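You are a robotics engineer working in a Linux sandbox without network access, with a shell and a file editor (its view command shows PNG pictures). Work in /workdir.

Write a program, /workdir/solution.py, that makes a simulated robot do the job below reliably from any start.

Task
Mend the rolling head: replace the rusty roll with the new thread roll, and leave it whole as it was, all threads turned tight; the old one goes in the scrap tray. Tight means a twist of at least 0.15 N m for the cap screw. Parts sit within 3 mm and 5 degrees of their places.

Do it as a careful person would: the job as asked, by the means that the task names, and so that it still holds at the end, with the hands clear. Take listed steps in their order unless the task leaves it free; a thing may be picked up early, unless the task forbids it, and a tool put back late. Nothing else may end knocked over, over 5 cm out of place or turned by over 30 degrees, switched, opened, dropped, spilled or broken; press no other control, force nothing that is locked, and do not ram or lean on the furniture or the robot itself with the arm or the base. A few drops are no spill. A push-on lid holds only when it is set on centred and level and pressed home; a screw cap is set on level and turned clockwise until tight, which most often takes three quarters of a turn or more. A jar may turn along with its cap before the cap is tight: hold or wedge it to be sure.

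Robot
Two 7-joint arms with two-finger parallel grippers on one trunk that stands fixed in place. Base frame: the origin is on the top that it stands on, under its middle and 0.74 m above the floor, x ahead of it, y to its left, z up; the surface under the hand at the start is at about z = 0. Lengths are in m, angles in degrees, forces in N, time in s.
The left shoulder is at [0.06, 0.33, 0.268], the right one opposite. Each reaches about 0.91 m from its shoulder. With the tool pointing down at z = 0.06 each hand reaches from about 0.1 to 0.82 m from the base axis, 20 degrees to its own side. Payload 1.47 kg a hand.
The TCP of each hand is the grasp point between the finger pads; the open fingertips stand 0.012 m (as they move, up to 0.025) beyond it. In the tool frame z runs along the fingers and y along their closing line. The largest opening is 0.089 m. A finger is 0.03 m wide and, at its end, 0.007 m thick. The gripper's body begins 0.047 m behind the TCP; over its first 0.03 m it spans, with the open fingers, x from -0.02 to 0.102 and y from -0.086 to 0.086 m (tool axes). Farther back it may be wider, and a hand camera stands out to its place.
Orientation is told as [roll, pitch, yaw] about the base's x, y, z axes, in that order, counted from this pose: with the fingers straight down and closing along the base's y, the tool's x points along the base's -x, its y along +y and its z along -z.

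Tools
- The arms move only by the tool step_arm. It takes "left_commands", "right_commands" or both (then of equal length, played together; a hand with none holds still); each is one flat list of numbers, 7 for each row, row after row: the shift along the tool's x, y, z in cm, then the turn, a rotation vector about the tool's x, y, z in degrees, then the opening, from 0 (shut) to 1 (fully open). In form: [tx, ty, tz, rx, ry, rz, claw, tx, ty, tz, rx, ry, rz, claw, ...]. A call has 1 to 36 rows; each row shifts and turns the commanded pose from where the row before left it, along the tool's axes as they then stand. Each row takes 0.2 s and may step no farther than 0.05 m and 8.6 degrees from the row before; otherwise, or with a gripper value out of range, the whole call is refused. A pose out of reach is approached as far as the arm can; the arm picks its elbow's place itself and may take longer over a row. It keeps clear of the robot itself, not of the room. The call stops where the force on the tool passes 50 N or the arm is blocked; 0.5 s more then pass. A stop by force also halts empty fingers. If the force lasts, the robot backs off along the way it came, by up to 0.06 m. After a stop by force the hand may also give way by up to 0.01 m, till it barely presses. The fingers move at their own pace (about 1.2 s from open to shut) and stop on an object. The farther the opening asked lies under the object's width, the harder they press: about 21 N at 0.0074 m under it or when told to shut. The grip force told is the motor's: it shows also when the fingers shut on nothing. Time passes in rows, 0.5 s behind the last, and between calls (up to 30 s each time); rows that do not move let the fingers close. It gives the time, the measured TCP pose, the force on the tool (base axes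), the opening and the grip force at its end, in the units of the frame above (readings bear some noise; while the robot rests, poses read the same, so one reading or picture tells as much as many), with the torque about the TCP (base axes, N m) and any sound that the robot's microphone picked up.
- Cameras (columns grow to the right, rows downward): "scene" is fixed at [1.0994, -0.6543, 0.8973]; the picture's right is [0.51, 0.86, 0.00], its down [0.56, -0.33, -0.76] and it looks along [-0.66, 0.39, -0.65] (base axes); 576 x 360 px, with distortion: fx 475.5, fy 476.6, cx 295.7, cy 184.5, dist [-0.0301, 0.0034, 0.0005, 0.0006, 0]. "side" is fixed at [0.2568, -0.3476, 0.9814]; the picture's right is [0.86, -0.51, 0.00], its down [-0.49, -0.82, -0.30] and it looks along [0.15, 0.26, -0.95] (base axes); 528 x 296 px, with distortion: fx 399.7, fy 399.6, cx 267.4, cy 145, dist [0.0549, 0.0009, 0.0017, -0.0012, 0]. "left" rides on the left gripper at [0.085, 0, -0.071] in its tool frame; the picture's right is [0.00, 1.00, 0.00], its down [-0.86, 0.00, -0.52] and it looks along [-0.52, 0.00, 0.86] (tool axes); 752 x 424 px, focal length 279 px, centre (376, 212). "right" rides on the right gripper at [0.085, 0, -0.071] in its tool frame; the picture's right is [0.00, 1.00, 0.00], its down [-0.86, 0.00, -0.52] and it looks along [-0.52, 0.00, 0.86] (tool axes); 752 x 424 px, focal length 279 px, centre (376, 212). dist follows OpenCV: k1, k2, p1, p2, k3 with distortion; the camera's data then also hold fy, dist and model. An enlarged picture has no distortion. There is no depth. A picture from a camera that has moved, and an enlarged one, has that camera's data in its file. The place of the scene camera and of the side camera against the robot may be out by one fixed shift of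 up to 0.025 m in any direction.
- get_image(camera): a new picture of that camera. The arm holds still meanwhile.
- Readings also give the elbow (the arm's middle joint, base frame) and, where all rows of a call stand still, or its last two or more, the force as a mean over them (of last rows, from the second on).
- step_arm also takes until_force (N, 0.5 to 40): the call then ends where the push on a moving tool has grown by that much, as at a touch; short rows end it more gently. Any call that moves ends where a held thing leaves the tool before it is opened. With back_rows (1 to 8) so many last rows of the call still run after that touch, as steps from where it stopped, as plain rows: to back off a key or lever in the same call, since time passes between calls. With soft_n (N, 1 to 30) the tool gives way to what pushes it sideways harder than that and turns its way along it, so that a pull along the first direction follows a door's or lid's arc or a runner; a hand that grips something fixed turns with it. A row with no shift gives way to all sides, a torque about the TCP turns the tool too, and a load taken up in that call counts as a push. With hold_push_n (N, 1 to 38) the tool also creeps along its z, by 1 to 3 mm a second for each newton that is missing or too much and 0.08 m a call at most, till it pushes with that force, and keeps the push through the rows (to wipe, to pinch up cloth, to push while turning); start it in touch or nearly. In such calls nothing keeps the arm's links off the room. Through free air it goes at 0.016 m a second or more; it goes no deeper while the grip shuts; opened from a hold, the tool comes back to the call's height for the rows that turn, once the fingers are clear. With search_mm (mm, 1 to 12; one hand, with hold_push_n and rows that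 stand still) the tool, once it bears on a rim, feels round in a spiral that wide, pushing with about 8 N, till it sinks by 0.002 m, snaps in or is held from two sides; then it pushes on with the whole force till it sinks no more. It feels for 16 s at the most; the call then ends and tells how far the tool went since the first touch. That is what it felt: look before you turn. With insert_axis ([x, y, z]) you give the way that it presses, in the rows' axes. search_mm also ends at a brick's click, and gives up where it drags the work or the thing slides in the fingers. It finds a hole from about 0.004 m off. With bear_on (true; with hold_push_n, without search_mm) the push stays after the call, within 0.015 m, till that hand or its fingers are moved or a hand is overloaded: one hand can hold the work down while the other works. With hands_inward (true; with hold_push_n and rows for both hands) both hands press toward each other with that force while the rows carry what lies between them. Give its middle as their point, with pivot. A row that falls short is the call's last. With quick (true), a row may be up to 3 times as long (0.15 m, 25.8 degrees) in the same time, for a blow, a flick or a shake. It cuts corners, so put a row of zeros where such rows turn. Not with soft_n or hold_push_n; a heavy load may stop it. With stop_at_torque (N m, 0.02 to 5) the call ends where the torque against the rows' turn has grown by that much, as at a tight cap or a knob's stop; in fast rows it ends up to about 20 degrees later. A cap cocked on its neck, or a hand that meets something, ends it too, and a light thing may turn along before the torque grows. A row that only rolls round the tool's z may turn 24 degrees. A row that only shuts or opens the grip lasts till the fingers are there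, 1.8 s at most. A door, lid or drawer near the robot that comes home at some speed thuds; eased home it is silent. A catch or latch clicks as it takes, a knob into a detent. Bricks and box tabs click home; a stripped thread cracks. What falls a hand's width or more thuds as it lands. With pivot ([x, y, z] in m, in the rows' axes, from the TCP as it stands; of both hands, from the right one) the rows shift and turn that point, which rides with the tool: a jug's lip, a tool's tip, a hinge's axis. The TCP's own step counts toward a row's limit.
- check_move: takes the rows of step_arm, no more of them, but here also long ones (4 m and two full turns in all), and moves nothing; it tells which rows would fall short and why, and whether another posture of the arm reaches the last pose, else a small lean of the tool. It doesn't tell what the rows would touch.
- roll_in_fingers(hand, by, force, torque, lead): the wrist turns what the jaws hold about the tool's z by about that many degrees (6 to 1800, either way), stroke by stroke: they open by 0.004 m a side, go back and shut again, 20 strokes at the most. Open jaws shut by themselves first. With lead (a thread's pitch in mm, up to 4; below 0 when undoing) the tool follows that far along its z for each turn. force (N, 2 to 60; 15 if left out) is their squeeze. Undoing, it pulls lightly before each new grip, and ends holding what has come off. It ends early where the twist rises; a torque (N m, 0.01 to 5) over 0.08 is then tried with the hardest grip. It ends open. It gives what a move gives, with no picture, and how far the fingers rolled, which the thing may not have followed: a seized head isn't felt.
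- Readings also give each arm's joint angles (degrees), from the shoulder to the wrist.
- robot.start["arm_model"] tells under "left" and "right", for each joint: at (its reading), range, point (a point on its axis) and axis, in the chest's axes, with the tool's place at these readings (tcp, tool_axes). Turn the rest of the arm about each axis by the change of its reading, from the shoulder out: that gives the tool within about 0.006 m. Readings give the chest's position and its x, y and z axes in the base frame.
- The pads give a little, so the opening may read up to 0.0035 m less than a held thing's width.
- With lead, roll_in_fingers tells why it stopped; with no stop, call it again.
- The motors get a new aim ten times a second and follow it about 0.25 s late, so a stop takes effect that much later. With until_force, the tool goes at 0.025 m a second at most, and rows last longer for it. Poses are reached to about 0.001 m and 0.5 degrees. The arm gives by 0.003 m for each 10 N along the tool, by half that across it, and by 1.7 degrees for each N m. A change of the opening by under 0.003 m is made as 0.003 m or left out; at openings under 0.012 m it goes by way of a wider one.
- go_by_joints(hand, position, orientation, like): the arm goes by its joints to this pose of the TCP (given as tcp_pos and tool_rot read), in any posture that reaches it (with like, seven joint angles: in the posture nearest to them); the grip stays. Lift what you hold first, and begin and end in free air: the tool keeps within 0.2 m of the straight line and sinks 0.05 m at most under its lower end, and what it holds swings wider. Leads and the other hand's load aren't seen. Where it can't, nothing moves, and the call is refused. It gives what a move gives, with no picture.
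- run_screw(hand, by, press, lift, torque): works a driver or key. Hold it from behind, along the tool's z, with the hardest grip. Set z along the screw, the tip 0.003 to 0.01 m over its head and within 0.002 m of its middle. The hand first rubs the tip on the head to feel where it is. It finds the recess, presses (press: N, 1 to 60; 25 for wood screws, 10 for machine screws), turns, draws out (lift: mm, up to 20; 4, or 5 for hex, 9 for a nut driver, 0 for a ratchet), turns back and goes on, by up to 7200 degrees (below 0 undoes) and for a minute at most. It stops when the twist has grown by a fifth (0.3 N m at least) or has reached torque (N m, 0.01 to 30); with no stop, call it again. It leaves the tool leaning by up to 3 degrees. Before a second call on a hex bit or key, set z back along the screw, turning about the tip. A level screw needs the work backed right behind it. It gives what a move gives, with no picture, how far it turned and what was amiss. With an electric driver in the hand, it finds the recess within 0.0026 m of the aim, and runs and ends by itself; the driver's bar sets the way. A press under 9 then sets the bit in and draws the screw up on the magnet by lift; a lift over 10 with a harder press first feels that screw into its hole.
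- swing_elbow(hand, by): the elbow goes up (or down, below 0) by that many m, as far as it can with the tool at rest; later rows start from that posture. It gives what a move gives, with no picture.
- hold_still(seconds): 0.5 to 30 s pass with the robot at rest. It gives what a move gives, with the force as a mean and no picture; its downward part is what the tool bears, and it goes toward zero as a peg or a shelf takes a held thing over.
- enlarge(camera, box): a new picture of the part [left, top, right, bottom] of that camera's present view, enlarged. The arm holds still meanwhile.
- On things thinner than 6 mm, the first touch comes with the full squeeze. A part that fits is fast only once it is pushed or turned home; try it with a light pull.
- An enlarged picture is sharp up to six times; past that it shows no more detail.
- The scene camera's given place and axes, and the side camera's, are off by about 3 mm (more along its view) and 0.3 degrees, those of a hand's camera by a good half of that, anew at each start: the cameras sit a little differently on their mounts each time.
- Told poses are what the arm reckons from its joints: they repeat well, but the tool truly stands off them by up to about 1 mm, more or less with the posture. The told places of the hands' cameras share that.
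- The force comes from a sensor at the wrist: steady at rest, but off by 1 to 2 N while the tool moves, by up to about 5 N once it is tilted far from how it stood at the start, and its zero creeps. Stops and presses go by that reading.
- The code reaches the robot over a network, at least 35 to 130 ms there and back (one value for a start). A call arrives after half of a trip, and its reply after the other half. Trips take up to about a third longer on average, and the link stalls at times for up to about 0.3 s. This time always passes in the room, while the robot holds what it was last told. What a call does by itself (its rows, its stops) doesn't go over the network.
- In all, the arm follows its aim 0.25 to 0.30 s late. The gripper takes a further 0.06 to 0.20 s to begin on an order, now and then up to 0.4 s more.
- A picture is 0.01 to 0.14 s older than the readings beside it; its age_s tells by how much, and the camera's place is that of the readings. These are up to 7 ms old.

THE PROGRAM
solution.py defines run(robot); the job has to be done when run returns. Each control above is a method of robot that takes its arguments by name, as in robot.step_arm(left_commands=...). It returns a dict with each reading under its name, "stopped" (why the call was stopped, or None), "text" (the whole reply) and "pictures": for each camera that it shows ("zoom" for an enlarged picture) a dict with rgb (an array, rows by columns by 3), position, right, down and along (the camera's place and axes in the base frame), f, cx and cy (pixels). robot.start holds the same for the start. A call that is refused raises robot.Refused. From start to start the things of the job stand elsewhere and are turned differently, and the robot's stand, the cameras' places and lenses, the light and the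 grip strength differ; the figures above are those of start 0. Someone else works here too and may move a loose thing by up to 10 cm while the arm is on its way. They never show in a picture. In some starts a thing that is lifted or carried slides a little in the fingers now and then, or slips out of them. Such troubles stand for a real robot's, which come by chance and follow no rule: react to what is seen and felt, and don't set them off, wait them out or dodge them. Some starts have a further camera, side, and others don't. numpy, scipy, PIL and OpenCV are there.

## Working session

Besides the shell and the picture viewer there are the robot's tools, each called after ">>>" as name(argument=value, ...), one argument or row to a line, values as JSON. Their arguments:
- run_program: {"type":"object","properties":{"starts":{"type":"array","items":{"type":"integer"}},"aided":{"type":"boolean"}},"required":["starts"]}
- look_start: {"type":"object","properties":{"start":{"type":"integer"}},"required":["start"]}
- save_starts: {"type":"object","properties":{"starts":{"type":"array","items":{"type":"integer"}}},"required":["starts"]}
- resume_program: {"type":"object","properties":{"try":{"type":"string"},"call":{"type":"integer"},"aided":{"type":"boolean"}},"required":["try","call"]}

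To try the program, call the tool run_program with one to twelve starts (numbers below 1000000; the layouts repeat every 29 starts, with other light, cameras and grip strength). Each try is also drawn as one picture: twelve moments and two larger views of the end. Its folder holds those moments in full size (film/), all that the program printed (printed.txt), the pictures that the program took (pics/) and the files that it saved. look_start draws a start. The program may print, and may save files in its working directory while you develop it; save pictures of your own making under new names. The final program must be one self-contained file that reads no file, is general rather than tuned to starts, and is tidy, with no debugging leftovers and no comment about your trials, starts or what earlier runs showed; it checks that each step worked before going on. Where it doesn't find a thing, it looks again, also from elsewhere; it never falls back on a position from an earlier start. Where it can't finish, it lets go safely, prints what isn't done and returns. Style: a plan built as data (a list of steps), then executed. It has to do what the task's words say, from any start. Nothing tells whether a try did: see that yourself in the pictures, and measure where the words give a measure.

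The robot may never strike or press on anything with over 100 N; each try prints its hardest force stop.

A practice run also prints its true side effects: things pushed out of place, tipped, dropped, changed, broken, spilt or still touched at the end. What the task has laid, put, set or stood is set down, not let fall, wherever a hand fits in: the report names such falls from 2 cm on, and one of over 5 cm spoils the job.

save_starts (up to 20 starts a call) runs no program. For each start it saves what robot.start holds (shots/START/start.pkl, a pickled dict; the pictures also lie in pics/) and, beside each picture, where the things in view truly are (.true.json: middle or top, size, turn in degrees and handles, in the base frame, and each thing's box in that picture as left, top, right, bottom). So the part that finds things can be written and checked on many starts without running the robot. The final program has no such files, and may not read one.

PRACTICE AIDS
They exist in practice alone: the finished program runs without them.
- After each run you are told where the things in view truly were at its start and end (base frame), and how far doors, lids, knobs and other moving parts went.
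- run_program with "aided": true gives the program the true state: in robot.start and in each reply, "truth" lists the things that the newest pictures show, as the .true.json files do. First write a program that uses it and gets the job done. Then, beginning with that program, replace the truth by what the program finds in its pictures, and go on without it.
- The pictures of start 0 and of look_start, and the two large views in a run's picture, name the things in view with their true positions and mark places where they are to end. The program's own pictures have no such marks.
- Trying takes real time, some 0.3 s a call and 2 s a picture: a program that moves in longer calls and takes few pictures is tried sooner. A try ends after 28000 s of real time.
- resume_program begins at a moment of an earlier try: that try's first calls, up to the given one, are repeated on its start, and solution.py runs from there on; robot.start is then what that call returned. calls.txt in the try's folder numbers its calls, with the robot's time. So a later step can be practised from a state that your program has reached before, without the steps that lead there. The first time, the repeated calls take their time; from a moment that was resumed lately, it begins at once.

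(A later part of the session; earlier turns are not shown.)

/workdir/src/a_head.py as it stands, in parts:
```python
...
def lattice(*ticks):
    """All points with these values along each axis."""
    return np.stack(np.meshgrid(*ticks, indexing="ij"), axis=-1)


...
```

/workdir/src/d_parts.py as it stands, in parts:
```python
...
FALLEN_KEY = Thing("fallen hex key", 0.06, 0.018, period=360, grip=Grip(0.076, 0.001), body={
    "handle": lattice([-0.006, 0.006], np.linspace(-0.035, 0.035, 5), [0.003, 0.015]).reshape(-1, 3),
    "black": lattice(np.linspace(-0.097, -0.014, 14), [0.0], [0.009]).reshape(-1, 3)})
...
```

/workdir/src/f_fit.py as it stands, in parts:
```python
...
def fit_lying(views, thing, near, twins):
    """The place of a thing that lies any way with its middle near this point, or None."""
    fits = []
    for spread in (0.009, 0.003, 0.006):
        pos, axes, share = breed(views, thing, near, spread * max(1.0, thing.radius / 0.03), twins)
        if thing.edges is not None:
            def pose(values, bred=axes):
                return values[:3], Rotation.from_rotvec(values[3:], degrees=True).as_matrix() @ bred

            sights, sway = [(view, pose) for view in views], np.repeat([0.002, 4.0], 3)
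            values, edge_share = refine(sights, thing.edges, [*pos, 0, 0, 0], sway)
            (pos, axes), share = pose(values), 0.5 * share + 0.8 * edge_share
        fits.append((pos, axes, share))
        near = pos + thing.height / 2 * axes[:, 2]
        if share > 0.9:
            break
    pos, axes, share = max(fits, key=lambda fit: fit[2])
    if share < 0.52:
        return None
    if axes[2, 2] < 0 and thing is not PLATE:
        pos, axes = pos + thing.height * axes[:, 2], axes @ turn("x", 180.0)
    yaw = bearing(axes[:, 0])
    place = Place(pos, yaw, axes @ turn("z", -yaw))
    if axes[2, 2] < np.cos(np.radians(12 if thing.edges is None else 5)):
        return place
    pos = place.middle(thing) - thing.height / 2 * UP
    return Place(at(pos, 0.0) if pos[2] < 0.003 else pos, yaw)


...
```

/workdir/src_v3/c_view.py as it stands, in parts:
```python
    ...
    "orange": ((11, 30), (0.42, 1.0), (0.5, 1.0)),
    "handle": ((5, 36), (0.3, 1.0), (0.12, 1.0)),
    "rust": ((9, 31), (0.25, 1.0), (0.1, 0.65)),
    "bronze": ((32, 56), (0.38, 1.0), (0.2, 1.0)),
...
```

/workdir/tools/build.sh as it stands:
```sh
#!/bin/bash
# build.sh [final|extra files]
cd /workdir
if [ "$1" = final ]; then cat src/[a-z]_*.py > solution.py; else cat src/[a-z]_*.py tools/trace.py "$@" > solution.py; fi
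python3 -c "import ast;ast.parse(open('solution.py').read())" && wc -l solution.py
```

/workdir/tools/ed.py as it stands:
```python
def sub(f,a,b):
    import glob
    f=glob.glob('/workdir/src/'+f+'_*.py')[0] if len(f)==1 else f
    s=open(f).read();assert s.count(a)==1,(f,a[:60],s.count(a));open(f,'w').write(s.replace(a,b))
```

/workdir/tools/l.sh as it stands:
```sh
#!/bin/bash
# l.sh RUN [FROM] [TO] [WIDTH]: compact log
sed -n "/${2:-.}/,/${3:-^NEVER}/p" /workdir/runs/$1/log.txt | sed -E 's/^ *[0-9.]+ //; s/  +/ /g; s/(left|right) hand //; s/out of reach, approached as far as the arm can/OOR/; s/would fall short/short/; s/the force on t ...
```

```bash
cd /workdir && cat src/g_hands.py
```

```text
# ---------------------------------------------------------------- finding, taking and putting

TRIES = 5
REACH = 0.72
LEANS = (-15.0, -28.0)      # a tool that leans outward reaches closer to its own base
WRISTS = np.arange(30.0, 331.0, 15.0)
OUTWARD = np.array([180.0, 165.0, 195.0, 150.0, 210.0])     # the turns of the wrist for such a lean


class Workbench:
    """The two arms, what they know of the table, and the handling of loose parts."""

    def __init__(self, robot):
        self.arms = [Arm(robot, side) for side in SHOULDERS]
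        self.arm = self.main = self.arms[0]     # the arm at work; the one that works on the head
        self.places, self.room, self.hold = {}, None, None
        self.failed_yaws = []                   # of the grips tried since the last good one

    def use(self, arm):
        if not all(other.park() for other in self.arms if other is not arm):
            raise Trouble("an arm does not get out of the way")
        self.arm = arm

    def arms_near(self, pos):
        """Put each arm that may reach pos to work in turn, the main one first."""
        for arm in sorted(self.arms, key=lambda arm: arm is not self.main):
            if distance(pos, arm.shoulder) < REACH:
                self.use(arm)
                yield arm

    def go(self, pos, yaw, pitch=0.0, hop=False):
        """Bring the hand to pos or to the clear height above it, over the top of anything tall."""
        arm = self.arm
        if self.room and not hop and not self.room.lets_pass(arm.route(pos, yaw, pitch)[1]):
            high = min(TALL + max(arm.hang, 0.03), LOOKOUT_HEIGHT)
            arm.move(at(arm.aim, max(high, arm.aim[2])), step=0.03)
            arm.move(self.room.off_walls(arm.aim), step=0.03)
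            arm.travel(self.room.off_walls(at(pos, high)), yaw, pitch)
        went = arm.travel(pos, yaw, pitch, hop) or arm.cramped and arm.travel(pos, yaw, pitch, hop)
        if not (went or self.is_lost()):
            raise Trouble("the hand does not get to its place")

    def go_to_look(self, pos, yaw):
        """A picture from a little way off its viewpoint serves as well."""
        with suppress(Trouble):
            self.go(self.room.off_walls(pos) if self.room else pos, yaw)

    def pin(self, index, z=0.0):
        """Pin 0 is the rusty roll's."""
        head = self.places[HEAD]
        return at(head.pos[:2] + turn("z", head.yaw)[:2, :2] @ PINS[index], z)

    # Finding.

    def look_around(self, pos):
        """Four views from pos, with the camera turned all round."""
        arm, views = self.arm, []
        for wrist in arm.in_turn((45, 135, 225, 315)):
            self.go_to_look(pos, arm.heading(pos) + wrist)
            views.append(arm.look())
        if arm.table_colour is None:
            arm.table_colour = table_colour(views)
            for view in views:
                view.table = arm.table_colour
        return views

    def look_over_table(self, out=0.36, inward=30.0):
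        """Views all round from high over each arm's half of the table."""
        views = []
        for arm in sorted(self.arms, key=lambda arm: arm is not self.arm):
            self.use(arm)
            way = -inward * np.sign(arm.shoulder[1])
            views += self.look_around(at(arm.shoulder + out * unit(way), LOOKOUT_HEIGHT))
        return views

    def in_reach(self, points):
        return np.min([distance(points, arm.shoulder) for arm in self.arms], axis=0) < REACH

    def spot(self, thing, views, near=None):
        """Note where the views show the thing standing on the table, if they do."""
        allowed = self.in_reach(MAP)
        if near is not None:
            allowed &= distance(MAP, near) < 0.16
        if thing.grip:
            allowed &= distance(MAP, self.places[HEAD].pos) > 0.06
        xy = sighting(views, thing, allowed) if thing.look else None
        if xy is not None:
            self.places[thing] = Place(at(xy, 0.0), self.places[thing].yaw if thing in self.places else 0.0)
        return xy is not None

    def twins(self, thing):
        """The middles of the parts that stay on the head and may be taken for this one."""
        return np.array([self.pin(index, z + twin.height / 2) for index in (1, 2)
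                         for twin, z in ((NEW_ROLL, ROLL_SEAT), (WASHER, WASHER_SEAT))])

    def could_lie_at(self, thing, points):
        """Which of these points are in the open, and not within another part of its colour."""
        free = self.room.clearance(at(points, 0.0), self.places) > 0.8 * points[..., 2]
        taken = [(middle, 0.02) for middle in self.twins(thing)]
        taken += [(place.middle(other), other.radius + 0.005) for other, place in self.places.items()
                  if other is not thing and other.body and other.body.keys() & thing.body.keys()]
        apart = np.all([np.linalg.norm(points - middle, axis=-1) > size for middle, size in taken], axis=0)
        return self.in_reach(points) & free & apart

    def examine(self, thing, near):
        """Note how the thing lies with its middle near this point, if close views show it there."""
        if distance(near, self.arm.shoulder) > 0.66:
            self.use(min(self.arms, key=lambda arm: distance(near, arm.shoulder)))
        arm, views = self.arm, []
        arm.set_gap(FULL_GAP)
        for z, back in ((0.17, 0.0), (0.33, 0.09)):
            for yaw in arm.heading(near) + np.array(arm.in_turn((60, 180, 300))):
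                pos = arm.over(near[:2] - back * unit(yaw), z, 0.22, 0.62)
                if z > 0.3 or self.room.hand_clearance(pos, pointing_down(yaw), FULL_GAP, []) > 0.01:
                    self.go_to_look(pos, yaw)
                    views.append(arm.look_closely(near, thing.radius + 0.035))
            if len(views) > 2:
                break
        place, was = fit_lying(views, thing, near, self.twins(thing)), self.places[thing]
        if place and thing.period:
            place = place._replace(yaw=was.yaw + wrap(place.yaw - was.yaw, thing.period))
        elif place and place.is_level:
            place = place._replace(yaw=bearing(place.pos - self.places[HEAD].pos))
        self.places[thing] = place or was
        return bool(place)

    def follow_up(self, thing, views):
        """Find the thing by what these views suggest."""
        standing = self.spot(thing, views)
        if not thing.body:
            return standing
        points = [self.places[thing].middle(thing)] if standing else []
        points += leads(views, thing, lambda points: self.could_lie_at(thing, points))
        return any(self.examine(thing, point) for point in points)

    def search(self, thing):
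        """Find a thing anew: at its last place, then around there, then everywhere."""
        arm, place = self.arm, self.places[thing]
        found = (place.pos[2] > 0 and self.examine(thing, place.middle(thing))
                 or self.follow_up(thing, self.look_around(arm.over(place.pos, 0.33, 0.25, 0.55)))
                 or not self.hold and self.follow_up(thing, self.look_over_table()))
        self.use(arm)
        if not found:
            raise Trouble(f"the {thing.name} is nowhere to be seen")

    # Choosing how to turn the hand.

    def best_yaw(self, pos_at, yaws, gap, ignore, pitch_at=lambda yaw: 0.0, least_room=-np.inf):
        """The yaw, of these, at which the hand reaches pos_at(yaw) with the most room; or None.

        A yaw at which a grip has just failed counts as having less room.
        """
        arm = self.arm

        def room(yaw):
            room = self.room.hand_clearance(pos_at(yaw), pointing_down(yaw, pitch_at(yaw)), gap, ignore)
            return min(room, 0.03) - 0.02 * sum(abs(wrap(yaw - failed)) < 25 for failed in self.failed_yaws)

        def cost(yaw):
            wrist = arm.wrist(pos_at(yaw), yaw)
            turning = (3e-5 if self.hold else 1e-5) * abs(wrist - arm.wrist_now())
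            return 2e-5 * abs(wrist - 180) + turning - room(yaw)

        yaws = [yaw for yaw in yaws if arm.wrist_allows(pos_at(yaw), yaw) and room(yaw) > least_room]
        yaws.sort(key=cost)
        return next((yaw for yaw in yaws[:8] if arm.reaches(pos_at(yaw), yaw, pitch_at(yaw))), None)

    def yaws_at(self, thing, place):
        """The tool yaws at which the fingers fit on the thing, closing about level."""
        if thing.period:
            yaws = place.yaw + np.arange(0, 360, 60 if thing is PLATE else 180)
            askew = np.abs(place.tilt(yaws + 90))
            return yaws[askew < askew.min() + 2]
        if not place.is_level:
            return bearing(place.axis) + np.array([0, 180])
        if place.on_head and (self.is_on_pin(place) or not self.failed_yaws):
            return place.yaw + np.array([0, 180])
        return self.arm.heading(place.pos) + WRISTS

    def is_on_pin(self, place):
        return distance(place.pos, self.pin(0)) < 0.006

    @staticmethod
    def grip_pos(thing, place, yaw, pitch):
        """Where the TCP stands to take the thing; a slanting hand takes it near the pads' lower corner."""
        grip, middle, slant = thing.grip, place.middle(thing), np.radians(abs(pitch))
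        offset = grip.offset * np.cos(np.radians(3 * (yaw - place.yaw)))
        if pitch and not grip.offset:
            offset = -np.sign(pitch) * np.clip(0.015 - (middle[2] / 2 - 0.0005) / np.sin(slant), 0, 0.0105)
        to_table = (middle[2] - 0.001 - (0.015 - abs(offset)) * np.sin(slant)) / np.cos(slant)
        depth = min(thing.height / 2 - grip.tips, to_table)
        return middle + pointing_down(yaw, pitch) @ [-offset, 0, depth - fingertip(grip.width)]

    def choose_grip(self, thing):
        """Yaw and pitch for taking the thing; turns to the other arm if the main one falls short."""
        place = self.places[thing]
        ignore = [thing, HEAD] if place.on_head else [thing]

        def matching(yaw):
            return np.clip(place.tilt(yaw), PITCHES[0], 25.0) if abs(place.tilt(yaw)) < 60 else 0.0

        options = ((room, arm) for room in (-0.005, -np.inf) for arm in self.arms_near(place.pos))
        for least_room, arm in options:
            ways = [(self.yaws_at(thing, place), matching)]
            if place.is_level and not thing.period:
                ways += [(arm.heading(place.pos) + OUTWARD, lambda yaw, lean=lean: lean) for lean in LEANS]
                ways = ways[np.digitize(distance(place.pos, arm.shoulder), [0.195, 0.14]):]
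            for yaws, pitch_at in ways:
                yaw = self.best_yaw(lambda yaw: self.grip_pos(thing, place, yaw, pitch_at(yaw)), yaws,
                                    thing.grip.width + 0.012, ignore, pitch_at, least_room)
                if yaw is not None:
                    return yaw, pitch_at(yaw)
        raise OutOfReach(f"the {thing.name} is out of reach")

    # Taking.

    def set_hold(self, hold):
        self.hold, self.arm.hang = hold, hold.hang if hold else 0.0

    def is_lost(self):
        return bool(self.hold) and self.arm.gap < self.hold.thing.grip.width - 0.005

    def check_hold(self):
        """Measure how the held thing sits; if it has left the fingers, find it and give False."""
        arm, hold, thing = self.arm, self.hold, self.hold.thing
        for _ in range(2):
            if self.is_lost() or thing.edges is None or hold.measure(arm):
                break
        self.set_hold(None if self.is_lost() else hold)
        if not self.hold:
            last = self.places[thing].pos
            self.places[thing] = Place(last if distance(arm.pos, last) < 0.04 else at(arm.pos, 0.0),
                                       yaw_and_pitch(arm.axes)[0] + hold.spin)
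            self.search(thing)
        return bool(self.hold)

    def home_in(self, thing, gap):
        """Bring the open hand just above a thing that stands on the table; its yaw and pitch, or None."""
        yaw, pitch = self.choose_grip(thing)
        arm, was = self.arm, self.places[thing]
        self.go(self.grip_pos(thing, was, yaw, pitch), yaw, pitch)
        arm.set_gap(gap)
        if self.spot(thing, [arm.look()], near=was.pos):
            pos = self.places[thing].pos
            if distance(pos, was.pos) > 0.015:
                return None
            height = 0.145 if distance(pos, self.places[HEAD].pos) < 0.1 else 0.095
            arm.move(at(self.grip_pos(thing, self.places[thing], yaw, pitch), height))
            view = arm.look_closely(at(pos, thing.height), thing.radius + 0.015)
            place = fit_standing(view, thing, pos, 0.008)
            if place:
                turned = wrap(place.yaw - was.yaw, thing.period) if thing.period else 0.0
                self.places[thing] = Place(place.pos, was.yaw + turned)
                return yaw + turned, pitch
        self.search(thing)
        return self.choose_grip(thing)

    def grasp(self, thing, yaw, pitch, gap):
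        """Lower the fingers around the thing and shut them; False if they do not get it."""
        arm, place = self.arm, self.places[thing]
        pos, axes = self.grip_pos(thing, place, yaw, pitch), pointing_down(yaw, pitch)
        start = pos - (thing.height + 0.012 + thing.radius * (1 - place.axis[2])) * axes[:, 2]
        if distance(start, arm.aim) > 0.015 or np.linalg.norm(turn_between(arm.aim_axes, axes)) > 15:
            self.go(start, yaw, pitch)
        arm.set_gap(gap)
        arm.move(start, axes)
        if arm.feel(pos, axes) or arm.pos[2] < pos[2] + 0.25 * thing.height:
            arm.set_gap(0.0)
            if abs(arm.gap - thing.grip.width) < 0.003:
                top = (place.pos + thing.height * place.axis - arm.pos) @ arm.axes
                spin = place.yaw - yaw if thing.period else 0.0
                self.set_hold(Hold(thing, np.array([*top, place.tilt(yaw) - pitch, spin])))
        return bool(self.hold)

    def lift(self, place, yaw):
        """Lift what has just been grasped at this place; False if it is stuck.

        The plate goes up slowly: screws that rest in the mouth of their thread need time to follow.
        """
        arm, rise = self.arm, 0.015
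        if place.on_head:
            rise = max(rise, self.hover(self.hold.thing, place) + 0.002)
            if 0 < abs(place.tilt(yaw)) < 20:
                arm.press(*self.hold.tool_at(place.pos + 0.0025 * UP, yaw))
                arm.press(arm.aim + at(arm.given(), 0.0))
        start = arm.aim
        arm.feel(start + rise * UP, step=0.0004 if self.hold.thing is PLATE else 0.004, limit=14.0)
        if self.is_lost() or arm.pos[2] > start[2] + rise - 0.003:
            return True
        arm.feel(start)
        return False

    @staticmethod
    def hover(thing, seat):
        """How far above a seat the thing, with any screws that hang in it, is clear of the pins."""
        return PIN_TOP + 0.006 + 0.005 * (thing is PLATE) - seat.pos[2]

    def try_to_take(self, thing):
        """Pick the thing up, or else find out where it is now."""
        place = self.places[thing]
        gap = min(thing.grip.width + (0.007 if place.on_head or thing is PLATE else 0.014), FULL_GAP)
        standing = thing.look and place.is_level and place.pos[2] == 0
        grip = self.home_in(thing, gap) if standing else self.choose_grip(thing)
        if grip is None:
            return False
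        if self.grasp(thing, *grip, gap) and self.lift(self.places[thing], grip[0]):
            self.failed_yaws = []
            return self.check_hold()
        self.failed_yaws.append(grip[0])
        self.let_go(gap)
        self.search(thing)
        return False

    def take(self, thing):
        for _ in range(3 * TRIES):
            try:
                if self.hold or self.try_to_take(thing):
                    return
                lies_badly = len(self.failed_yaws) > 2
            except OutOfReach:
                lies_badly = True
            if lies_badly and thing is not PLATE and not self.is_on_pin(self.places[thing]):
                self.drag(thing)
        raise Trouble(f"the {thing.name} cannot be picked up")

    def drag(self, thing):
        """Set the fingertips on the top of a thing that lies badly, and draw it towards the open."""
        place = self.places[thing]
        points = place.pos + np.vstack(list(thing.body.values())) @ (place.lean @ turn("z", place.yaw)).T
        top = points[points[:, 2] > points[:, 2].max() - 0.003].mean(0)
        ways = np.arange(0, 360, 30) if place.is_level else bearing(place.axis) + np.array([0, 180])
        way = ways[self.room.clearance(at(top[:2] + 0.08 * unit(ways), 0.0), [thing]).argmax()]
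        if top[2] > place.pos[2] + 0.045:       # a shaft that stands up is pushed over from behind
            top = top - at(0.022 * unit(way), 0.012)
        for pitch, arm in ((pitch, arm) for pitch in (0.0, *LEANS) for arm in self.arms_near(top)):
            def touch(yaw):
                return top - pointing_down(yaw, pitch) @ [0.015 if pitch else 0.0, 0.0, fingertip(0.0)]

            yaws = arm.heading(top) + OUTWARD if pitch else way + np.arange(0, 360, 90)
            yaw = self.best_yaw(touch, yaws, 0.0, [thing, HEAD, PLATE], lambda yaw: pitch)
            if yaw is not None:
                self.go(touch(yaw), yaw, pitch)
                arm.set_gap(0.0)
                arm.move(touch(yaw) + 0.015 * UP)
                arm.feel(touch(yaw) - 0.008 * UP)
                arm.press(arm.aim - 0.0015 * UP)
                arm.feel(arm.aim + at(0.06 * unit(way), 0.0), limit=15.0)
                self.let_go(0.0)
                self.failed_yaws = []
                self.places[thing] = Place(at(place.pos, 0.0))
                return self.search(thing)
        raise OutOfReach(f"the {thing.name} is out of reach")

    def take_squarely(self, thing):
        """Have the thing upright in the main hand, setting it down and taking it anew if need be."""
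        for _ in range(TRIES):
            self.take(thing)
            if self.arm is self.main and abs(self.hold.tilt) < (18 if thing is PLATE else 8):
                return
            self.set_aside()
        raise Trouble(f"the {thing.name} does not sit squarely in the fingers")

    # Putting.

    def let_go(self, gap):
        """Open the fingers this far and draw them up clear."""
        self.arm.set_gap(gap)
        self.set_hold(None)
        self.arm.move(at(self.arm.aim, max(self.arm.aim[2], CLEAR_HEIGHT + 0.026)), step=0.015)

    def carry_to(self, place, yaws, ignore):
        """Carry the held thing to above this place; the tool's yaw, or None if it does not get there."""
        hold, thing = self.hold, self.hold.thing
        yaw = self.best_yaw(lambda yaw: hold.tool_at(place.pos, yaw)[0], yaws, thing.grip.width + 0.008,
                            [thing, *ignore], lambda yaw: hold.pitch)
        if yaw is None:
            return None
        pos, _ = hold.tool_at(place.pos + self.hover(thing, place) * UP, yaw)
        self.go(pos, yaw, hold.pitch, hop=place.on_head and distance(pos, self.arm.aim) < 0.05)
        return yaw if self.check_hold() else None

    def ease_in(self, pos, axes):
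        """Go down to pos, giving way to the taper that the held thing catches on; how far it gave way."""
        arm, aside = self.arm, np.zeros(3)
        arm.feel(pos, axes, step=0.003, limit=11.0)
        for _ in range(8):
            if arm.pos[2] > pos[2] + 0.0012 and not self.is_lost():
                aside += np.clip(2 * at(arm.given(), 0.0), -0.0012, 0.0012)
                arm.press(at(pos + aside, max(pos[2], arm.pos[2] - 0.0025)), axes)
        return aside + at(arm.given(), 0.0)

    def lower(self, foot, yaw, hover, entered=None):
        """Lower the held thing, slowly from the hover height on; how far short of foot it stops.

        A thing that goes on pins is eased in as far as the entered height.  Gives None if it is lost.
        """
        arm = self.arm
        pos, axes = self.hold.tool_at(foot, yaw)
        if arm.aim[2] > pos[2] + hover + 0.027:
            arm.move(pos + (hover + 0.025) * UP, axes, step=0.015)
        if arm.aim[2] > pos[2] + hover + 0.005:
            arm.feel(pos + hover * UP, axes, step=0.005)
            if not self.check_hold():
                return None
        pos, axes = self.hold.tool_at(foot, yaw)
        if np.linalg.norm(pos + hover * UP - arm.aim) > 0.0004:
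            arm.move(pos + hover * UP, axes, step=0.005)
        if entered is not None:
            pos = pos + self.ease_in(pos + entered * UP, axes)
        if entered is None or arm.pos[2] < pos[2] + entered + 0.002:
            arm.feel(pos - 0.0015 * UP, axes, step=0.003, limit=11.0)
        return arm.pos[2] - pos[2] if not self.is_lost() or self.check_hold() else None

    def try_to_set_down(self, pos, yaws, ignore=()):
        """Set the held thing down at pos, with the tool at one of these yaws; True if that is done."""
        thing = self.hold.thing
        yaw = self.carry_to(Place(pos), yaws, ignore)
        short = None if yaw is None else self.lower(pos, yaw, 0.012)
        if short is None:
            return False
        if short > 0.008:
            self.arm.move(self.arm.aim + 0.03 * UP, step=0.01)
            return False
        self.places[thing] = Place(pos, yaw + self.hold.spin)
        self.let_go(thing.grip.width + 0.008)
        return True

    def set_aside(self, near=None, yaws_at=None):
        """Set the held thing on a free spot of the table that the main arm reaches."""
        thing, near = self.hold.thing, self.arm.pos if near is None else near
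        for spot in self.room.free_spots(thing, near, {self.arm, self.main}):
            self.try_to_set_down(spot, yaws_at(spot) if yaws_at else self.arm.heading(spot) + WRISTS)
            if not self.hold:
                return
        raise Trouble(f"there is no free spot for the {thing.name}")

    def set_down_here(self):
        """Lower the held thing onto whatever is under it."""
        self.arm.feel(at(self.arm.aim, 0.0), step=0.005)
        if self.arm.push()[2] > 2.0:
            self.places[self.hold.thing] = Place(at(self.arm.pos, 0.0))
            self.let_go(self.hold.thing.grip.width + 0.012)
```

```bash
cd /workdir && cat src/h_job.py
```

```text
# ---------------------------------------------------------------- the hex key

KEY_DEPTH = 0.004           # the TCP takes the handle so far under its middle
KEY_BITE = 0.0042           # how deep the key goes into a screw's socket
SWIVEL = 48.0               # a fallen key's shaft is this far from upright as it meets the holder
TIGHT = 0.3                 # N m: twice the least that counts as tight
UNDO, DO_UP = 1, -1


class KeyWork(Workbench):
    """Taking the key from its holder, turning screws with it, and putting it back."""

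    key_yaw = None          # how its handle stood at first

    def find_key(self):
        """The key's place in its holder; a key that has fallen is first put back there."""
        for _ in range(TRIES):
            self.use(self.main)
            above = at(self.places[HOLDER].pos, 0.18)
            yaw = self.best_yaw(lambda yaw: above, self.arm.heading(above) + WRISTS, 0.04, [KEY])
            if yaw is None:
                break
            self.go(above, yaw)
            place = fit_oblong(self.arm.look(), KEY, above)
            if place:
                self.places.pop(FALLEN_KEY, None)
                self.places[KEY] = self.places[HOLDER] = place
                return place
            if self.key_yaw is None:
                self.search(KEY)
                self.places[HOLDER] = self.places[KEY]
            else:
                self.restore_key()
        raise Trouble("the hex key is not to be had from its holder")

    def take_key(self):
        arm = self.main
        for _ in range(TRIES):
            place = self.find_key()
            pos = at(place.pos, HOLDER_FLOOR + KEY_LENGTH - KEY_DEPTH)
            yaw = self.best_yaw(lambda yaw: pos, place.yaw + np.array([0, 180]), 0.04, [KEY])
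            if yaw is None:
                break
            self.go(at(pos, 0.18), yaw)
            arm.set_gap(0.04)
            place = fit_oblong(arm.look(), KEY, place.pos) or place
            pos, yaw = at(place.pos, pos[2]), yaw + wrap(place.yaw - yaw, 180)
            self.key_yaw = yaw if self.key_yaw is None else self.key_yaw
            arm.move(pos + 0.05 * UP, pointing_down(yaw))
            arm.feel(pos, step=0.005)
            if arm.pos[2] < pos[2] + 0.012:
                arm.set_gap(0.0)
            if abs(arm.gap - KEY.grip.width) < 0.004:
                self.set_hold(KeyHold(KEY, np.array([0, 0, arm.pos[2] - HOLDER_FLOOR - KEY_LENGTH, 0, 0])))
                arm.feel(arm.aim + (HOLDER_TOP + 0.005) * UP, step=0.005, limit=14.0)
                if self.still_has_key():
                    return
            self.let_go(0.04)
        raise Trouble("the hex key cannot be picked up")

    def still_has_key(self):
        if self.is_lost():
            self.set_hold(None)
            self.places[FALLEN_KEY] = Place(at(self.arm.pos, 0.0))
        return bool(self.hold)

    def measure_key(self):
        """Measure how the key sits, with bare table behind its tip; False if that fails or it is lost."""
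        if not self.hold:
            return False
        arm, height = self.arm, 0.24
        sight = self.hold.pose(self.hold.values)[0] - arm.camera_at
        behind = arm.camera_at[0] + sight[0] * (height - arm.camera_at[2]) / sight[2]
        for spot in self.room.free_spots(WASHER, arm.pos, [arm]):
            yaw = arm.heading(spot) + np.clip(arm.wrist_now(), 60, 300)
            pos = at(spot[:2] + behind * unit(yaw), height)
            if not arm.reaches(pos, yaw):
                continue
            self.go(pos, yaw)
            if not self.still_has_key():
                break
            if self.hold.measure(arm):
                self.set_hold(self.hold)
                return True
        return False

    def holster(self, yaws):
        """Stand the held key in its holder, with the tool at one of these yaws, unless it is lost."""
        arm, hold, hole = self.arm, self.hold, self.places[HOLDER].pos
        for attempt in range(2 * TRIES):
            self.measure_key()
            if not self.hold:
                return
            yaw = self.best_yaw(lambda yaw: hold.tool_at(at(hole, HOLDER_FLOOR), yaw)[0], yaws,
                                hold.thing.grip.width, [KEY, FALLEN_KEY, HOLDER], lambda yaw: hold.pitch)
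            if yaw is None:
                break
            above, axes = hold.tool_at(at(hole, HOLDER_TOP + 0.028), yaw)
            self.go(above, yaw, hold.pitch)
            arm.move(above, axes)
            if not self.still_has_key():
                return
            seen = fit_standing(arm.look_closely(at(hole, HOLDER_TOP), 0.025), HOLDER, hole, 0.008)
            nudge = at(0.002 * np.sqrt(attempt) * unit(yaw + 137 * (attempt - 1)), 0.0)
            pos, _ = hold.tool_at(at(seen.pos if seen else hole, HOLDER_FLOOR) + nudge, yaw)
            arm.move(at(pos, above[2] - 0.005))
            arm.feel(pos - 0.002 * UP, limit=10.0)
            if not self.still_has_key() or arm.pos[2] < pos[2] + 0.028:
                self.let_go(hold.thing.grip.width + 0.022)
                return
            arm.move(arm.aim + 0.03 * UP, step=0.01)
        raise Trouble("the hex key does not go back into its holder")

    def put_key_back(self):
        for _ in range(TRIES):
            self.holster([self.key_yaw])
            if abs(wrap(self.find_key().yaw - self.key_yaw, 180)) < 15:
                return
            self.take_key()
        raise Trouble("the hex key does not stand in its holder as it did")

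    # A fallen key.

    def restore_key(self):
        """Pick the fallen key up by its handle's ends, swivel it upright and stand it in its holder."""
        self.places.setdefault(FALLEN_KEY, Place(self.places[HOLDER].pos))
        self.search(FALLEN_KEY)
        for _ in range(TRIES):
            if self.places[FALLEN_KEY].axis[2] < 0.7:
                self.drag(FALLEN_KEY)
        self.take_squarely(FALLEN_KEY)
        self.swivel_key()
        if self.measure_key() and abs(self.hold.tilt) < 20:
            self.holster(self.arm.heading(self.places[HOLDER].pos) + WRISTS)
        elif self.hold:
            self.set_down_here()

    def swivel_key(self):
        """Push the level key's tip against a side of the holder until it hangs down from the fingers."""
        arm, flat, hole = self.arm, self.hold, self.places[HOLDER].pos
        handle = (flat.pose(flat.values)[0] + flat.values[:3]) / 2 * [1, 0, 1]
        side = 1 if abs(wrap(flat.spin)) < 90 else -1       # along which the shaft points: the tool's x or -x
        self.set_hold(EndHold(FALLEN_KEY, np.array([*handle, 0.0, 0.0])))

        def pitch(share):
            return -min(1.0, 2 - 2 * share) * (flat.tilt + side * (90 - SWIVEL))

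        def pose(yaw, share, short=0.0):
            way, axes = -side * unit(yaw), pointing_down(yaw, pitch(share))
            tip = at(hole[:2] - (HOLDER_WIDTH / 2 + 0.002 + short) * way, HOLDER_TOP - 0.017)
            up, across = KEY_LENGTH * unit((1 - share) * SWIVEL)
            return tip + at(-across * way, up) - axes @ handle, axes

        yaws = [yaw for yaw in self.key_yaw + np.arange(0, 360, 90) if arm.reaches(pose(yaw, 1)[0], yaw)]
        yaw = self.best_yaw(lambda yaw: pose(yaw, 0, 0.008)[0], yaws, FULL_GAP, [KEY, FALLEN_KEY, HOLDER],
                            lambda yaw: pitch(0))
        if yaw is None:
            raise Trouble("there is no room to swivel the hex key")
        start, axes = pose(yaw, 0, 0.008)
        self.go(start, yaw, pitch(0))
        if self.still_has_key():
            arm.move(start + 0.04 * UP, axes)
            arm.feel(start)
            arm.play([(*pose(yaw, share), 0.0) for share in np.linspace(0, 1, 17)], until_force=20.0)
            arm.move(arm.aim + at(0.008 * side * unit(yaw), 0.03), step=0.005)

    # Turning screws.

    def ready_key(self):
        """Have the key squarely in the fingers, and know just how it sits."""
        for _ in range(TRIES):
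            if not self.hold:
                self.take_key()
            if self.measure_key() and self.hold.values[2] < 0.016 and abs(self.hold.tilt) < 6:
                return
            self.holster([self.key_yaw])
        raise Trouble("the hex key does not sit squarely in the fingers")

    def try_key(self, index, way, nudge):
        """Set the key on a screw and turn it under a light push; True if that did its work."""
        arm, hold, screw = self.arm, self.hold, self.pin(index, SCREW_TOP)
        yaw = arm.heading(screw) + 180 - 75 * way
        screw = screw + at(nudge * unit(yaw), 0.0)

        def pose(angle, depth=KEY_BITE):
            return hold.tool_at(screw - depth * UP, yaw + way * angle)

        def twist():
            return -way * arm.torque_about(screw)

        self.go(pose(0)[0], yaw, hold.pitch)
        arm.move(*pose(0, -0.028))
        done = self.still_has_key() and arm.feel(*pose(0, -0.003)) and self.still_has_key()
        if done:
            arm.press(*pose(0))
            stiffens = not arm.play([(*pose(angle), 0.0) for angle in np.arange(4, 145, 4)],
                                    stop_at_torque=0.8 if way == UNDO else 0.2)
            angle = way * wrap(yaw_and_pitch(arm.axes)[0] - yaw)
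            for _ in range(10 if stiffens and way == DO_UP else 0):
                if twist() < TIGHT:
                    angle += 3
                    arm.press(*pose(angle))
            done = twist() >= TIGHT if way == DO_UP else not stiffens and arm.push()[2] < 5.0
            arm.press(*pose(angle - 6))
        arm.feel(arm.aim + 0.02 * UP, step=0.005, limit=14.0)
        self.still_has_key()
        return done

    def turn_with_key(self, index, way):
        for attempt in range(2 * TRIES):
            if attempt or not self.hold:
                self.ready_key()
            if self.try_key(index, way, 0.0012 * (0, 0, 0, 1, -1, 2, -2)[attempt % 7]):
                return
        raise Trouble("the key does not turn the screw")


# ---------------------------------------------------------------- the job

PINCH_GAP, PINCH_TIPS, PINCH_OFFSET, PINCH_SWING = 0.0175, 0.0862, 0.0095, 62.0
STIFF = 0.08                # N m: a screw that resists so much is not running freely
SCREWS = range(3)
ASIDE = -60.0               # the plate, swung so far about pin 1, fits on pins 1 and 2 alone


class Job(KeyWork):
    """The steps of the plan."""

    def seat(self, thing, swung=0.0):
        """A part's place in the head; the plate may be swung about pin 1."""
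        head, pivot = self.places[HEAD], self.pin(1, PLATE_SEAT)
        if thing is PLATE:
            return Place(pivot + turn("z", swung) @ (at(head.pos, PLATE_SEAT) - pivot), head.yaw + swung)
        return Place(self.pin(0, WASHER_SEAT if thing is WASHER else ROLL_SEAT), head.yaw)

    # Looking.

    def survey(self):
        views, things = [], (HEAD, KEY, TRAY, NEW_ROLL)
        for out, inward in ((0.36, 30.0), (0.3, 0.0), (0.45, 50.0)):
            views += self.look_over_table(out, inward)
            missing = next((thing for thing in things if not self.spot(thing, views)), None)
            self.room = Room(views, self.places)
            if not missing:
                break
        else:
            raise Trouble(f"the {missing.name} is nowhere to be seen")
        self.places[HOLDER] = self.places[KEY]
        self.main = min(self.arms, key=lambda arm: max(
            abs(distance(self.places[thing].pos, arm.shoulder) - 0.41) + margin
            for thing, margin in ((HEAD, 0.06), (KEY, 0.0))))

    def measure_head(self):
        """Place the head, and the camera on its hand, from close views at four turns of the wrist."""
        self.use(self.main)
        arm = self.arm
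        arm.set_gap(FULL_GAP)
        for _ in range(3):
            pos, views, tool_axes = self.places[HEAD].pos, [], []
            for wrist in arm.in_turn((60, 140, 220, 300)):
                self.go(pos, arm.heading(pos) + wrist)
                views.append(arm.look_closely(at(pos, PLATE_SEAT + 0.014), 0.05))
                tool_axes.append(arm.axes)
            fit = fit_head(views, tool_axes, pos)
            if fit:
                break
            self.search(HEAD)
        else:
            raise Trouble("the head's front plate cannot be made out")
        head, shift = fit
        arm.camera_at = arm.camera_at + shift
        for view, axes in zip(views, tool_axes):
            view.eye = view.eye + axes @ shift
        self.places[HEAD] = head._replace(yaw=rustiest_side(views, head))
        self.places.update({thing: self.seat(thing) for thing in (RUSTY_ROLL, WASHER, PLATE)})

    def rise(self, edges, seat):
        """How far a part of the head stands above its seat; infinite if no view shows it there."""
        arm, pos = self.arm, self.places[HEAD].pos
        for wrist in (np.clip(arm.wrist_now(), *WRIST_RANGE), 120, 240):
            self.go(pos, arm.heading(pos) + wrist)
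            rise = fit_rise(arm.look_closely(at(pos, PLATE_SEAT), 0.06), edges, seat)
            if rise is not None:
                return rise
        return np.inf

    def looks_seated(self, thing):
        self.arm.set_gap(FULL_GAP)
        return self.rise(thing.edges, self.seat(thing)) < 0.002

    def is_on(self, thing, seat):
        """Was the thing last seen on this seat?"""
        miss = self.places[thing].pos - seat.pos
        return not self.hold and np.hypot(*miss[:2]) < 0.004 and -0.0038 < miss[2] < 0.0018

    def screw_rise(self, index):
        rise = self.rise(screw_edges(PINS[index]), self.seat(PLATE))
        if rise == np.inf:
            raise Trouble("a cap screw is missing from its hole")
        return rise

    # Screws, by the fingers.

    def spin(self, index, way, travel):
        """Turn a screw about this far along its thread.  Tells the end: "free", "stiff" or "turning".

        The pads hold the head near their edge so that they swing clear of the plate's boss.
        """
        arm, screw, outward = self.arm, self.pin(index), self.places[HEAD].yaw + 120 * index
        yaw = min(outward, outward + 180, key=lambda yaw: abs(arm.wrist(screw, yaw) - 180))
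        ajar, lead = PINCH_GAP / FULL_GAP, 0.0004 if way == UNDO else -0.001

        def pose(swing, lift=0.0):
            pos = screw[:2] + PINCH_OFFSET * unit(outward + swing)
            return at(pos, PINCH_TIPS + fingertip(SCREW_WIDTH) + lift), pointing_down(yaw + swing)

        def swing_open(end):
            poses = [(arm.aim, arm.aim_axes), *map(pose, np.linspace(swing, end, 7)[1:])]
            return [(pos, axes, ajar) for pos, axes in poses]

        self.go(pose(0)[0], yaw)
        arm.set_gap(PINCH_GAP)
        arm.move(*pose(0, 0.02))
        if not arm.feel(*pose(0)):
            self.let_go(PINCH_GAP)
            raise Trouble("the fingers do not get down beside the screw")
        swing, end, stiff = 0.0, "turning", 0
        needed = travel / (THREAD_PITCH * 2 * PINCH_SWING / 360)
        for stroke in range(1, round(needed) + 7):
            back, swing = swing_open(-way * PINCH_SWING), way * PINCH_SWING
            forth = [(*pose(swing * (2 * share - 1), lead * share), 0.0) for share in np.linspace(0, 1, 7)]
            if not arm.play([*back, back[-1], *forth], quick=True):
                break
            arm.aim = (arm.aim + arm.pos - arm.given()) / 2
            screw = screw + 0.3 * arm.given()
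            stiff = stiff + 1 if -way * arm.torque_about(screw) > STIFF else 0
            if stiff == 2:
                end = "stiff"
                break
            if way == UNDO and stroke >= needed and not stiff and self.comes_free():
                end = "free"
                break
        arm.press(arm.aim - lead * UP)
        arm.play(swing_open(0.0), quick=True)
        self.let_go(PINCH_GAP)
        return end

    def comes_free(self):
        """Does the pinched screw follow a light pull?  It is lowered again either way."""
        arm = self.arm
        start, before = arm.aim, arm.push()[2]
        arm.press(start + 0.002 * UP)
        pull = min(before, 0.0) - arm.push()[2]
        arm.press(start)
        return pull < 2.0 and before > -2.0

    def undo_screw(self, index):
        rise = 0.0
        for _ in range(TRIES):
            end = self.spin(index, UNDO, max(THREAD_LENGTH - rise, THREAD_PITCH))
            rise = self.screw_rise(index)
            if end == "free" and rise > THREAD_LENGTH - 0.0015:
                return
            if rise < 0.001:
                self.turn_with_key(index, UNDO)
                self.put_key_back()
        raise Trouble("the screw does not come out")

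    def spin_in_screw(self, index):
        rise = self.screw_rise(index)
        for _ in range(TRIES):
            end = self.spin(index, DO_UP, THREAD_LENGTH if rise > 0.006 else rise)
            rise = self.screw_rise(index)
            if rise < 0.001:
                return
            if end == "stiff":
                self.spin(index, UNDO, max(THREAD_LENGTH - rise, THREAD_PITCH))
                rise = THREAD_LENGTH
        raise Trouble("the screw does not run in")

    def tighten_screw(self, index):
        self.turn_with_key(index, DO_UP)

    # Parts.

    def lift_plate(self):
        """Take the plate, with the loose screws in it; if it stays fast, a screw needs more turns."""
        for _ in range(3):
            if any(self.try_to_take(PLATE) or not self.is_on(PLATE, self.seat(PLATE)) for _ in range(2)):
                return
            for index in SCREWS:
                self.spin(index, UNDO, THREAD_PITCH)
        raise Trouble("the front plate does not come off")

    def lay_aside(self, thing):
        for _ in range(TRIES):
            self.take(thing)
            self.set_aside(self.pin(0) + at(0.12 * unit(self.places[HEAD].yaw), 0.0))
            if not self.places[thing].on_head:
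                return
        raise Trouble(f"the {thing.name} does not get off the head")

    def find_tray(self):
        """The tray's place and the way of its long sides, as seen from above it."""
        arm = self.arm
        for _ in range(TRIES):
            pos = self.places[TRAY].pos

            def above(yaw):
                return at(pos[:2] + 0.02 * unit(yaw), 0.21)

            yaw = self.best_yaw(above, arm.heading(pos) + WRISTS, 0.05, [])
            if yaw is None:
                break
            self.go(above(yaw), yaw)
            place = fit_oblong(arm.look(), TRAY, pos)
            if place:
                self.places[TRAY] = place
                return place
            self.search(TRAY)
        raise Trouble("the scrap tray cannot be reached")

    def scrap(self, thing):
        for _ in range(TRIES):
            self.take_squarely(thing)
            tray = self.find_tray()
            yaws = tray.yaw + np.array([90, 270])
            if self.check_hold() and self.try_to_set_down(at(tray.pos, TRAY_FLOOR), yaws, [TRAY]):
                self.search(thing)
            middle = self.places[thing].middle(thing)
            if not self.hold and middle[2] < 0.035 and distance(middle, self.find_tray().pos) < 0.04:
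                return
        raise Trouble(f"the {thing.name} does not get into the tray")

    def put_on(self, thing, swung=0.0):
        """Fetch a part and slide it onto its pin, or its pins."""
        seat = self.seat(thing, swung)
        for attempt in range(2 * TRIES):
            self.take_squarely(thing)
            yaws = seat.yaw - self.hold.spin + np.arange(0, 360, thing.period or 180)
            if thing is PLATE and self.arm.wrist_allows(seat.pos, yaws[0]):
                yaws = yaws[:1]
            yaw = self.carry_to(seat, yaws, [HEAD, PLATE, WASHER])
            nudge = at(0.0008 * np.sqrt(attempt) * unit(137 * attempt), 0.0)
            hover, entered = self.hover(thing, seat), max(PIN_TOP - 0.008 - seat.pos[2], 0.001)
            short = None if yaw is None else self.lower(seat.pos + nudge, yaw, hover, entered)
            if short is not None and short > 0.002:
                self.arm.feel(self.arm.aim + (hover - short) * UP, limit=14.0)
            elif short is not None:
                self.places[thing] = Place(seat.pos, yaw + self.hold.spin)
                self.let_go(thing.grip.width + 0.007)
                if swung or not self.looks_seated(thing):
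                    self.search(thing)
            if self.is_on(thing, seat):
                return
        raise Trouble(f"the {thing.name} does not go onto its seat")

    # The end.

    def inspect(self):
        if not (self.looks_seated(PLATE) and all(self.screw_rise(index) < 0.001 for index in SCREWS)):
            raise Trouble("the plate or a screw is not home")

    def clear_hands(self):
        if not self.arm.park():
            raise Trouble("the arm does not draw back")

    def leave_safely(self):
        """After a failure: put down what is held, in the best way that is left, and draw back."""
        ways = [self.put_key_back] if self.hold and self.hold.thing is KEY else []
        for way in ways + [self.set_aside, self.set_down_here]:
            with suppress(Trouble, self.arm.robot.Refused):
                if self.hold:
                    way()
        self.arm.park()


PLAN = [
    ("find the things on the table", Job.survey),
    ("measure the head", Job.measure_head),
    *[(f"undo cap screw {i + 1}", Job.undo_screw, i) for i in SCREWS],
    ("lift the front plate off", Job.lift_plate),
    ("rest the front plate on the other two pins", Job.put_on, PLATE, ASIDE),
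    ("lay the washer aside", Job.lay_aside, WASHER),
    ("put the rusty roll in the scrap tray", Job.scrap, RUSTY_ROLL),
    ("put the new roll on", Job.put_on, NEW_ROLL),
    ("put the washer on", Job.put_on, WASHER),
    ("put the front plate on", Job.put_on, PLATE),
    *[(f"spin cap screw {i + 1} in", Job.spin_in_screw, i) for i in SCREWS],
    *[(f"tighten cap screw {i + 1}", Job.tighten_screw, i) for i in SCREWS],
    ("put the hex key back", Job.put_key_back),
    ("inspect the head", Job.inspect),
    ("draw the hand back", Job.clear_hands),
]


def run(robot):
    job = Job(robot)
    for number, (_, action, *arguments) in enumerate(PLAN):
        try:
            action(job, *arguments)
        except (Trouble, robot.Refused) as trouble:
            print(f"Stopped: {trouble}.  Not done: " + "; ".join(step[0] for step in PLAN[number:]) + ".")
            job.leave_safely()
            return
    print("The rolling head is mended.")
```

```bash
cd /workdir && cat tools/ed.py tools/x_keydrop.py tools/resume.sh tools/k.sh && python3 - <<'E'
exec(open('tools/ed.py').read())
sub('c', '''    "handle": ((5, 36), (0.3, 1.0), (0.12, 1.0)),
''', '''    "shaded orange": ((11, 30), (0.5, 1.0), (0.35, 1.0)),
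    "handle": ((5, 36), (0.3, 1.0), (0.12, 1.0)),
''')
sub('d', '''    "handle": lattice([-0.006, 0.006], np.linspace(-0.035, 0.035, 5), [0.003, 0.015]).reshape(-1, 3),''',
 '''    "shaded orange": lattice([-0.006, 0.006], np.linspace(-0.035, 0.035, 5), [0.003, 0.015]).reshape(-1, 3),''')
sub('f', '''    if share < 0.52:
''', '''    if share < (0.42 if thing.edges is None else 0.52):
''')
E
awk 'length>110{print FILENAME": "FNR}' src/*.py; ls runs | grep -E '^04[2-8]' | tr '\n' ' '
```

```text
def sub(f,a,b):
    import glob
    f=glob.glob('/workdir/src/'+f+'_*.py')[0] if len(f)==1 else f
    s=open(f).read();assert s.count(a)==1,(f,a[:60],s.count(a));open(f,'w').write(s.replace(a,b))
def _drop(job):
    job.arm.set_gap(0.05); job.arm.set_gap(0.0)
def _go(job):
    for share, side, wr in DROPS:
        _w('DROP', share, side, wr)
        job.take_key()
        a, b = job.places[HOLDER].pos, job.places[HEAD].pos
        p = a + share * (b - a) + at(side * unit(bearing(b - a) + 90), 0.0)
        job.go(at(p, 0.2), job.arm.heading(p) + wr)
        _S['held'] = 'key'
        _drop(job); job.still_has_key()
        job.put_key_back()
#!/bin/bash
# resume.sh RUN CALL FIRST_STEP [extra.py]: build a program that goes on from a saved state (extra.py may define _go(job))
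cd /workdir
cat > /tmp/resume.py <<X
_STATE = '$(cat runs/$1/state_$2.txt)'
def _go(job):
    for name, action, *a in PLAN[$3:]: action(job, *a)
$(cat ${4:-/dev/null})
def run(robot):
    job = Job(_Robot(robot)); _load(job, _STATE); _S['calls'] = $2
    try: _go(job); print('done')
    except Trouble as e: _w("TROUBLE", e); print("trouble", e)
    except Exception as e:
        import traceback; _w(traceback.format_exc()[-500:]); print("CRASH", repr(e)[:200], traceback.extract_tb(e.__traceback__)[-1][1:3])
    finally: _w('END')
X
tools/build.sh /tmp/resume.py
#!/bin/bash
# k.sh RUN: short log of key recoveries
/workdir/tools/l.sh $1 . NEVER 170 | grep -E "DROP|restore|fit_lying|grasp|drag|swivel|measure|thud|TROUBLE|Error|END|set_aside|50|blocked|OOR|stopped" | grep -v -E "^#[0-9]+ (feel|press|leads|fit_oblong|fit_standing|lift|choose)" | sed -E 's/fallen.hex.key/FK/g; s/\(_,_,_\),FK,\[[^]]*\] -> //; s/ pic[0-9]+//; s/! step_arm //'
042_start230 042_start231 042_start233 042_start234 042_start235 042_start237 042_start238 042_start239 042_start241 042_start242 042_start243 042_start245 043_start241 044_start241 045_start1000 045_start1001 045_start1002 045_start1003 045_start1004 045_start1005 045_start1006 045_start1007 045_start1008 045_start1009 045_start1010 045_start1011 046_start1001 047_start1001 048_start1001 
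```

```bash
cd /workdir && python3 - <<'E'
exec(open('tools/ed.py').read())
sub('d', '''    "shaded orange": lattice([-0.006, 0.006], np.linspace(-0.035, 0.035, 5), [0.003, 0.015]).reshape(-1, 3),''',
'''    "shaded orange": lattice([-0.006, 0.006], np.linspace(-0.035, 0.035, 5), [0.003, 0.015]).reshape(-1, 3),''')
E
(cat tools/x_keydrop.py; echo "DROPS=[(0.5,0.0,180),(0.4,0.08,120),(0.5,-0.08,240),(0.7,0.0,90),(0.3,-0.05,200)]") > /tmp/x.py; tools/resume.sh 046_start1001 422 15 /tmp/x.py
```

```text
2104 solution.py
```

>>> resume_program(
  try="046_start1001",
  call=422,
)

```text
start 1001: the program ran to its end; ended at 2551 s after 951 calls; force stops 0; side effects: none; picture: runs/049_start1001/film.png
truly, at the start (base frame, m): thread roll middle [0.353, 0.299, 0.013], turned -76.0 degrees; thread roll middle [0.31, 0.076, 0.057], turned -135.0 degrees; thread roll middle [0.348, 0.114, 0.057], turned -135.0 degrees; bronze thrust washer middle [0.348, 0.114, 0.073], turned -135.0 degrees; front plate middle [0.313, 0.111, 0.089], turned -135.0 degrees; cap screw middle [0.296, 0.128, 0.082], turned -135.0 degrees; cap screw middle [0.31, 0.076, 0.082], turned -135.0 degrees; cap screw middle [0.348, 0.114, 0.082], turned -135.0 degrees; rusty roll middle [0.296, 0.128, 0.057], turned -135.0 degrees; scrap tray top [0.479, 0.193, 0.004], turned 176.0 degrees; leaflet middle [0.598, -0.047, 0.133], turned -137.0 degrees; scrap tray middle [0.479, 0.193, 0.015], turned 176.0 degrees; tee handled hex key middle [0.194, -0.06, 0.058], turned -135.0 degrees
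truly, at the end (base frame, m): thread roll middle [0.296, 0.128, 0.057], turned -143.0 degrees; bronze thrust washer middle [0.297, 0.128, 0.073], turned -150.0 degrees; thread roll middle [0.31, 0.076, 0.057], turned -135.0 degrees; bronze thrust washer middle [0.31, 0.076, 0.073], turned -135.0 degrees; thread roll middle [0.348, 0.114, 0.057], turned -137.0 degrees; bronze thrust washer middle [0.348, 0.114, 0.073], turned -137.0 degrees; front plate middle [0.313, 0.112, 0.089], turned -135.0 degrees; cap screw middle [0.296, 0.128, 0.082], turned -98.0 degrees; cap screw middle [0.31, 0.076, 0.082], turned -95.0 degrees; cap screw middle [0.348, 0.114, 0.082], turned -96.0 degrees; rusty roll middle [0.48, 0.192, 0.017], turned -4.0 degrees; scrap tray top [0.479, 0.193, 0.004], turned 176.0 degrees; tee handled hex key middle [0.196, -0.059, 0.058], turned 45.0 degrees; leaflet middle [0.598, -0.047, 0.133], turned -137.0 degrees; scrap tray middle [0.479, 0.193, 0.015], turned 176.0 degrees
done
```

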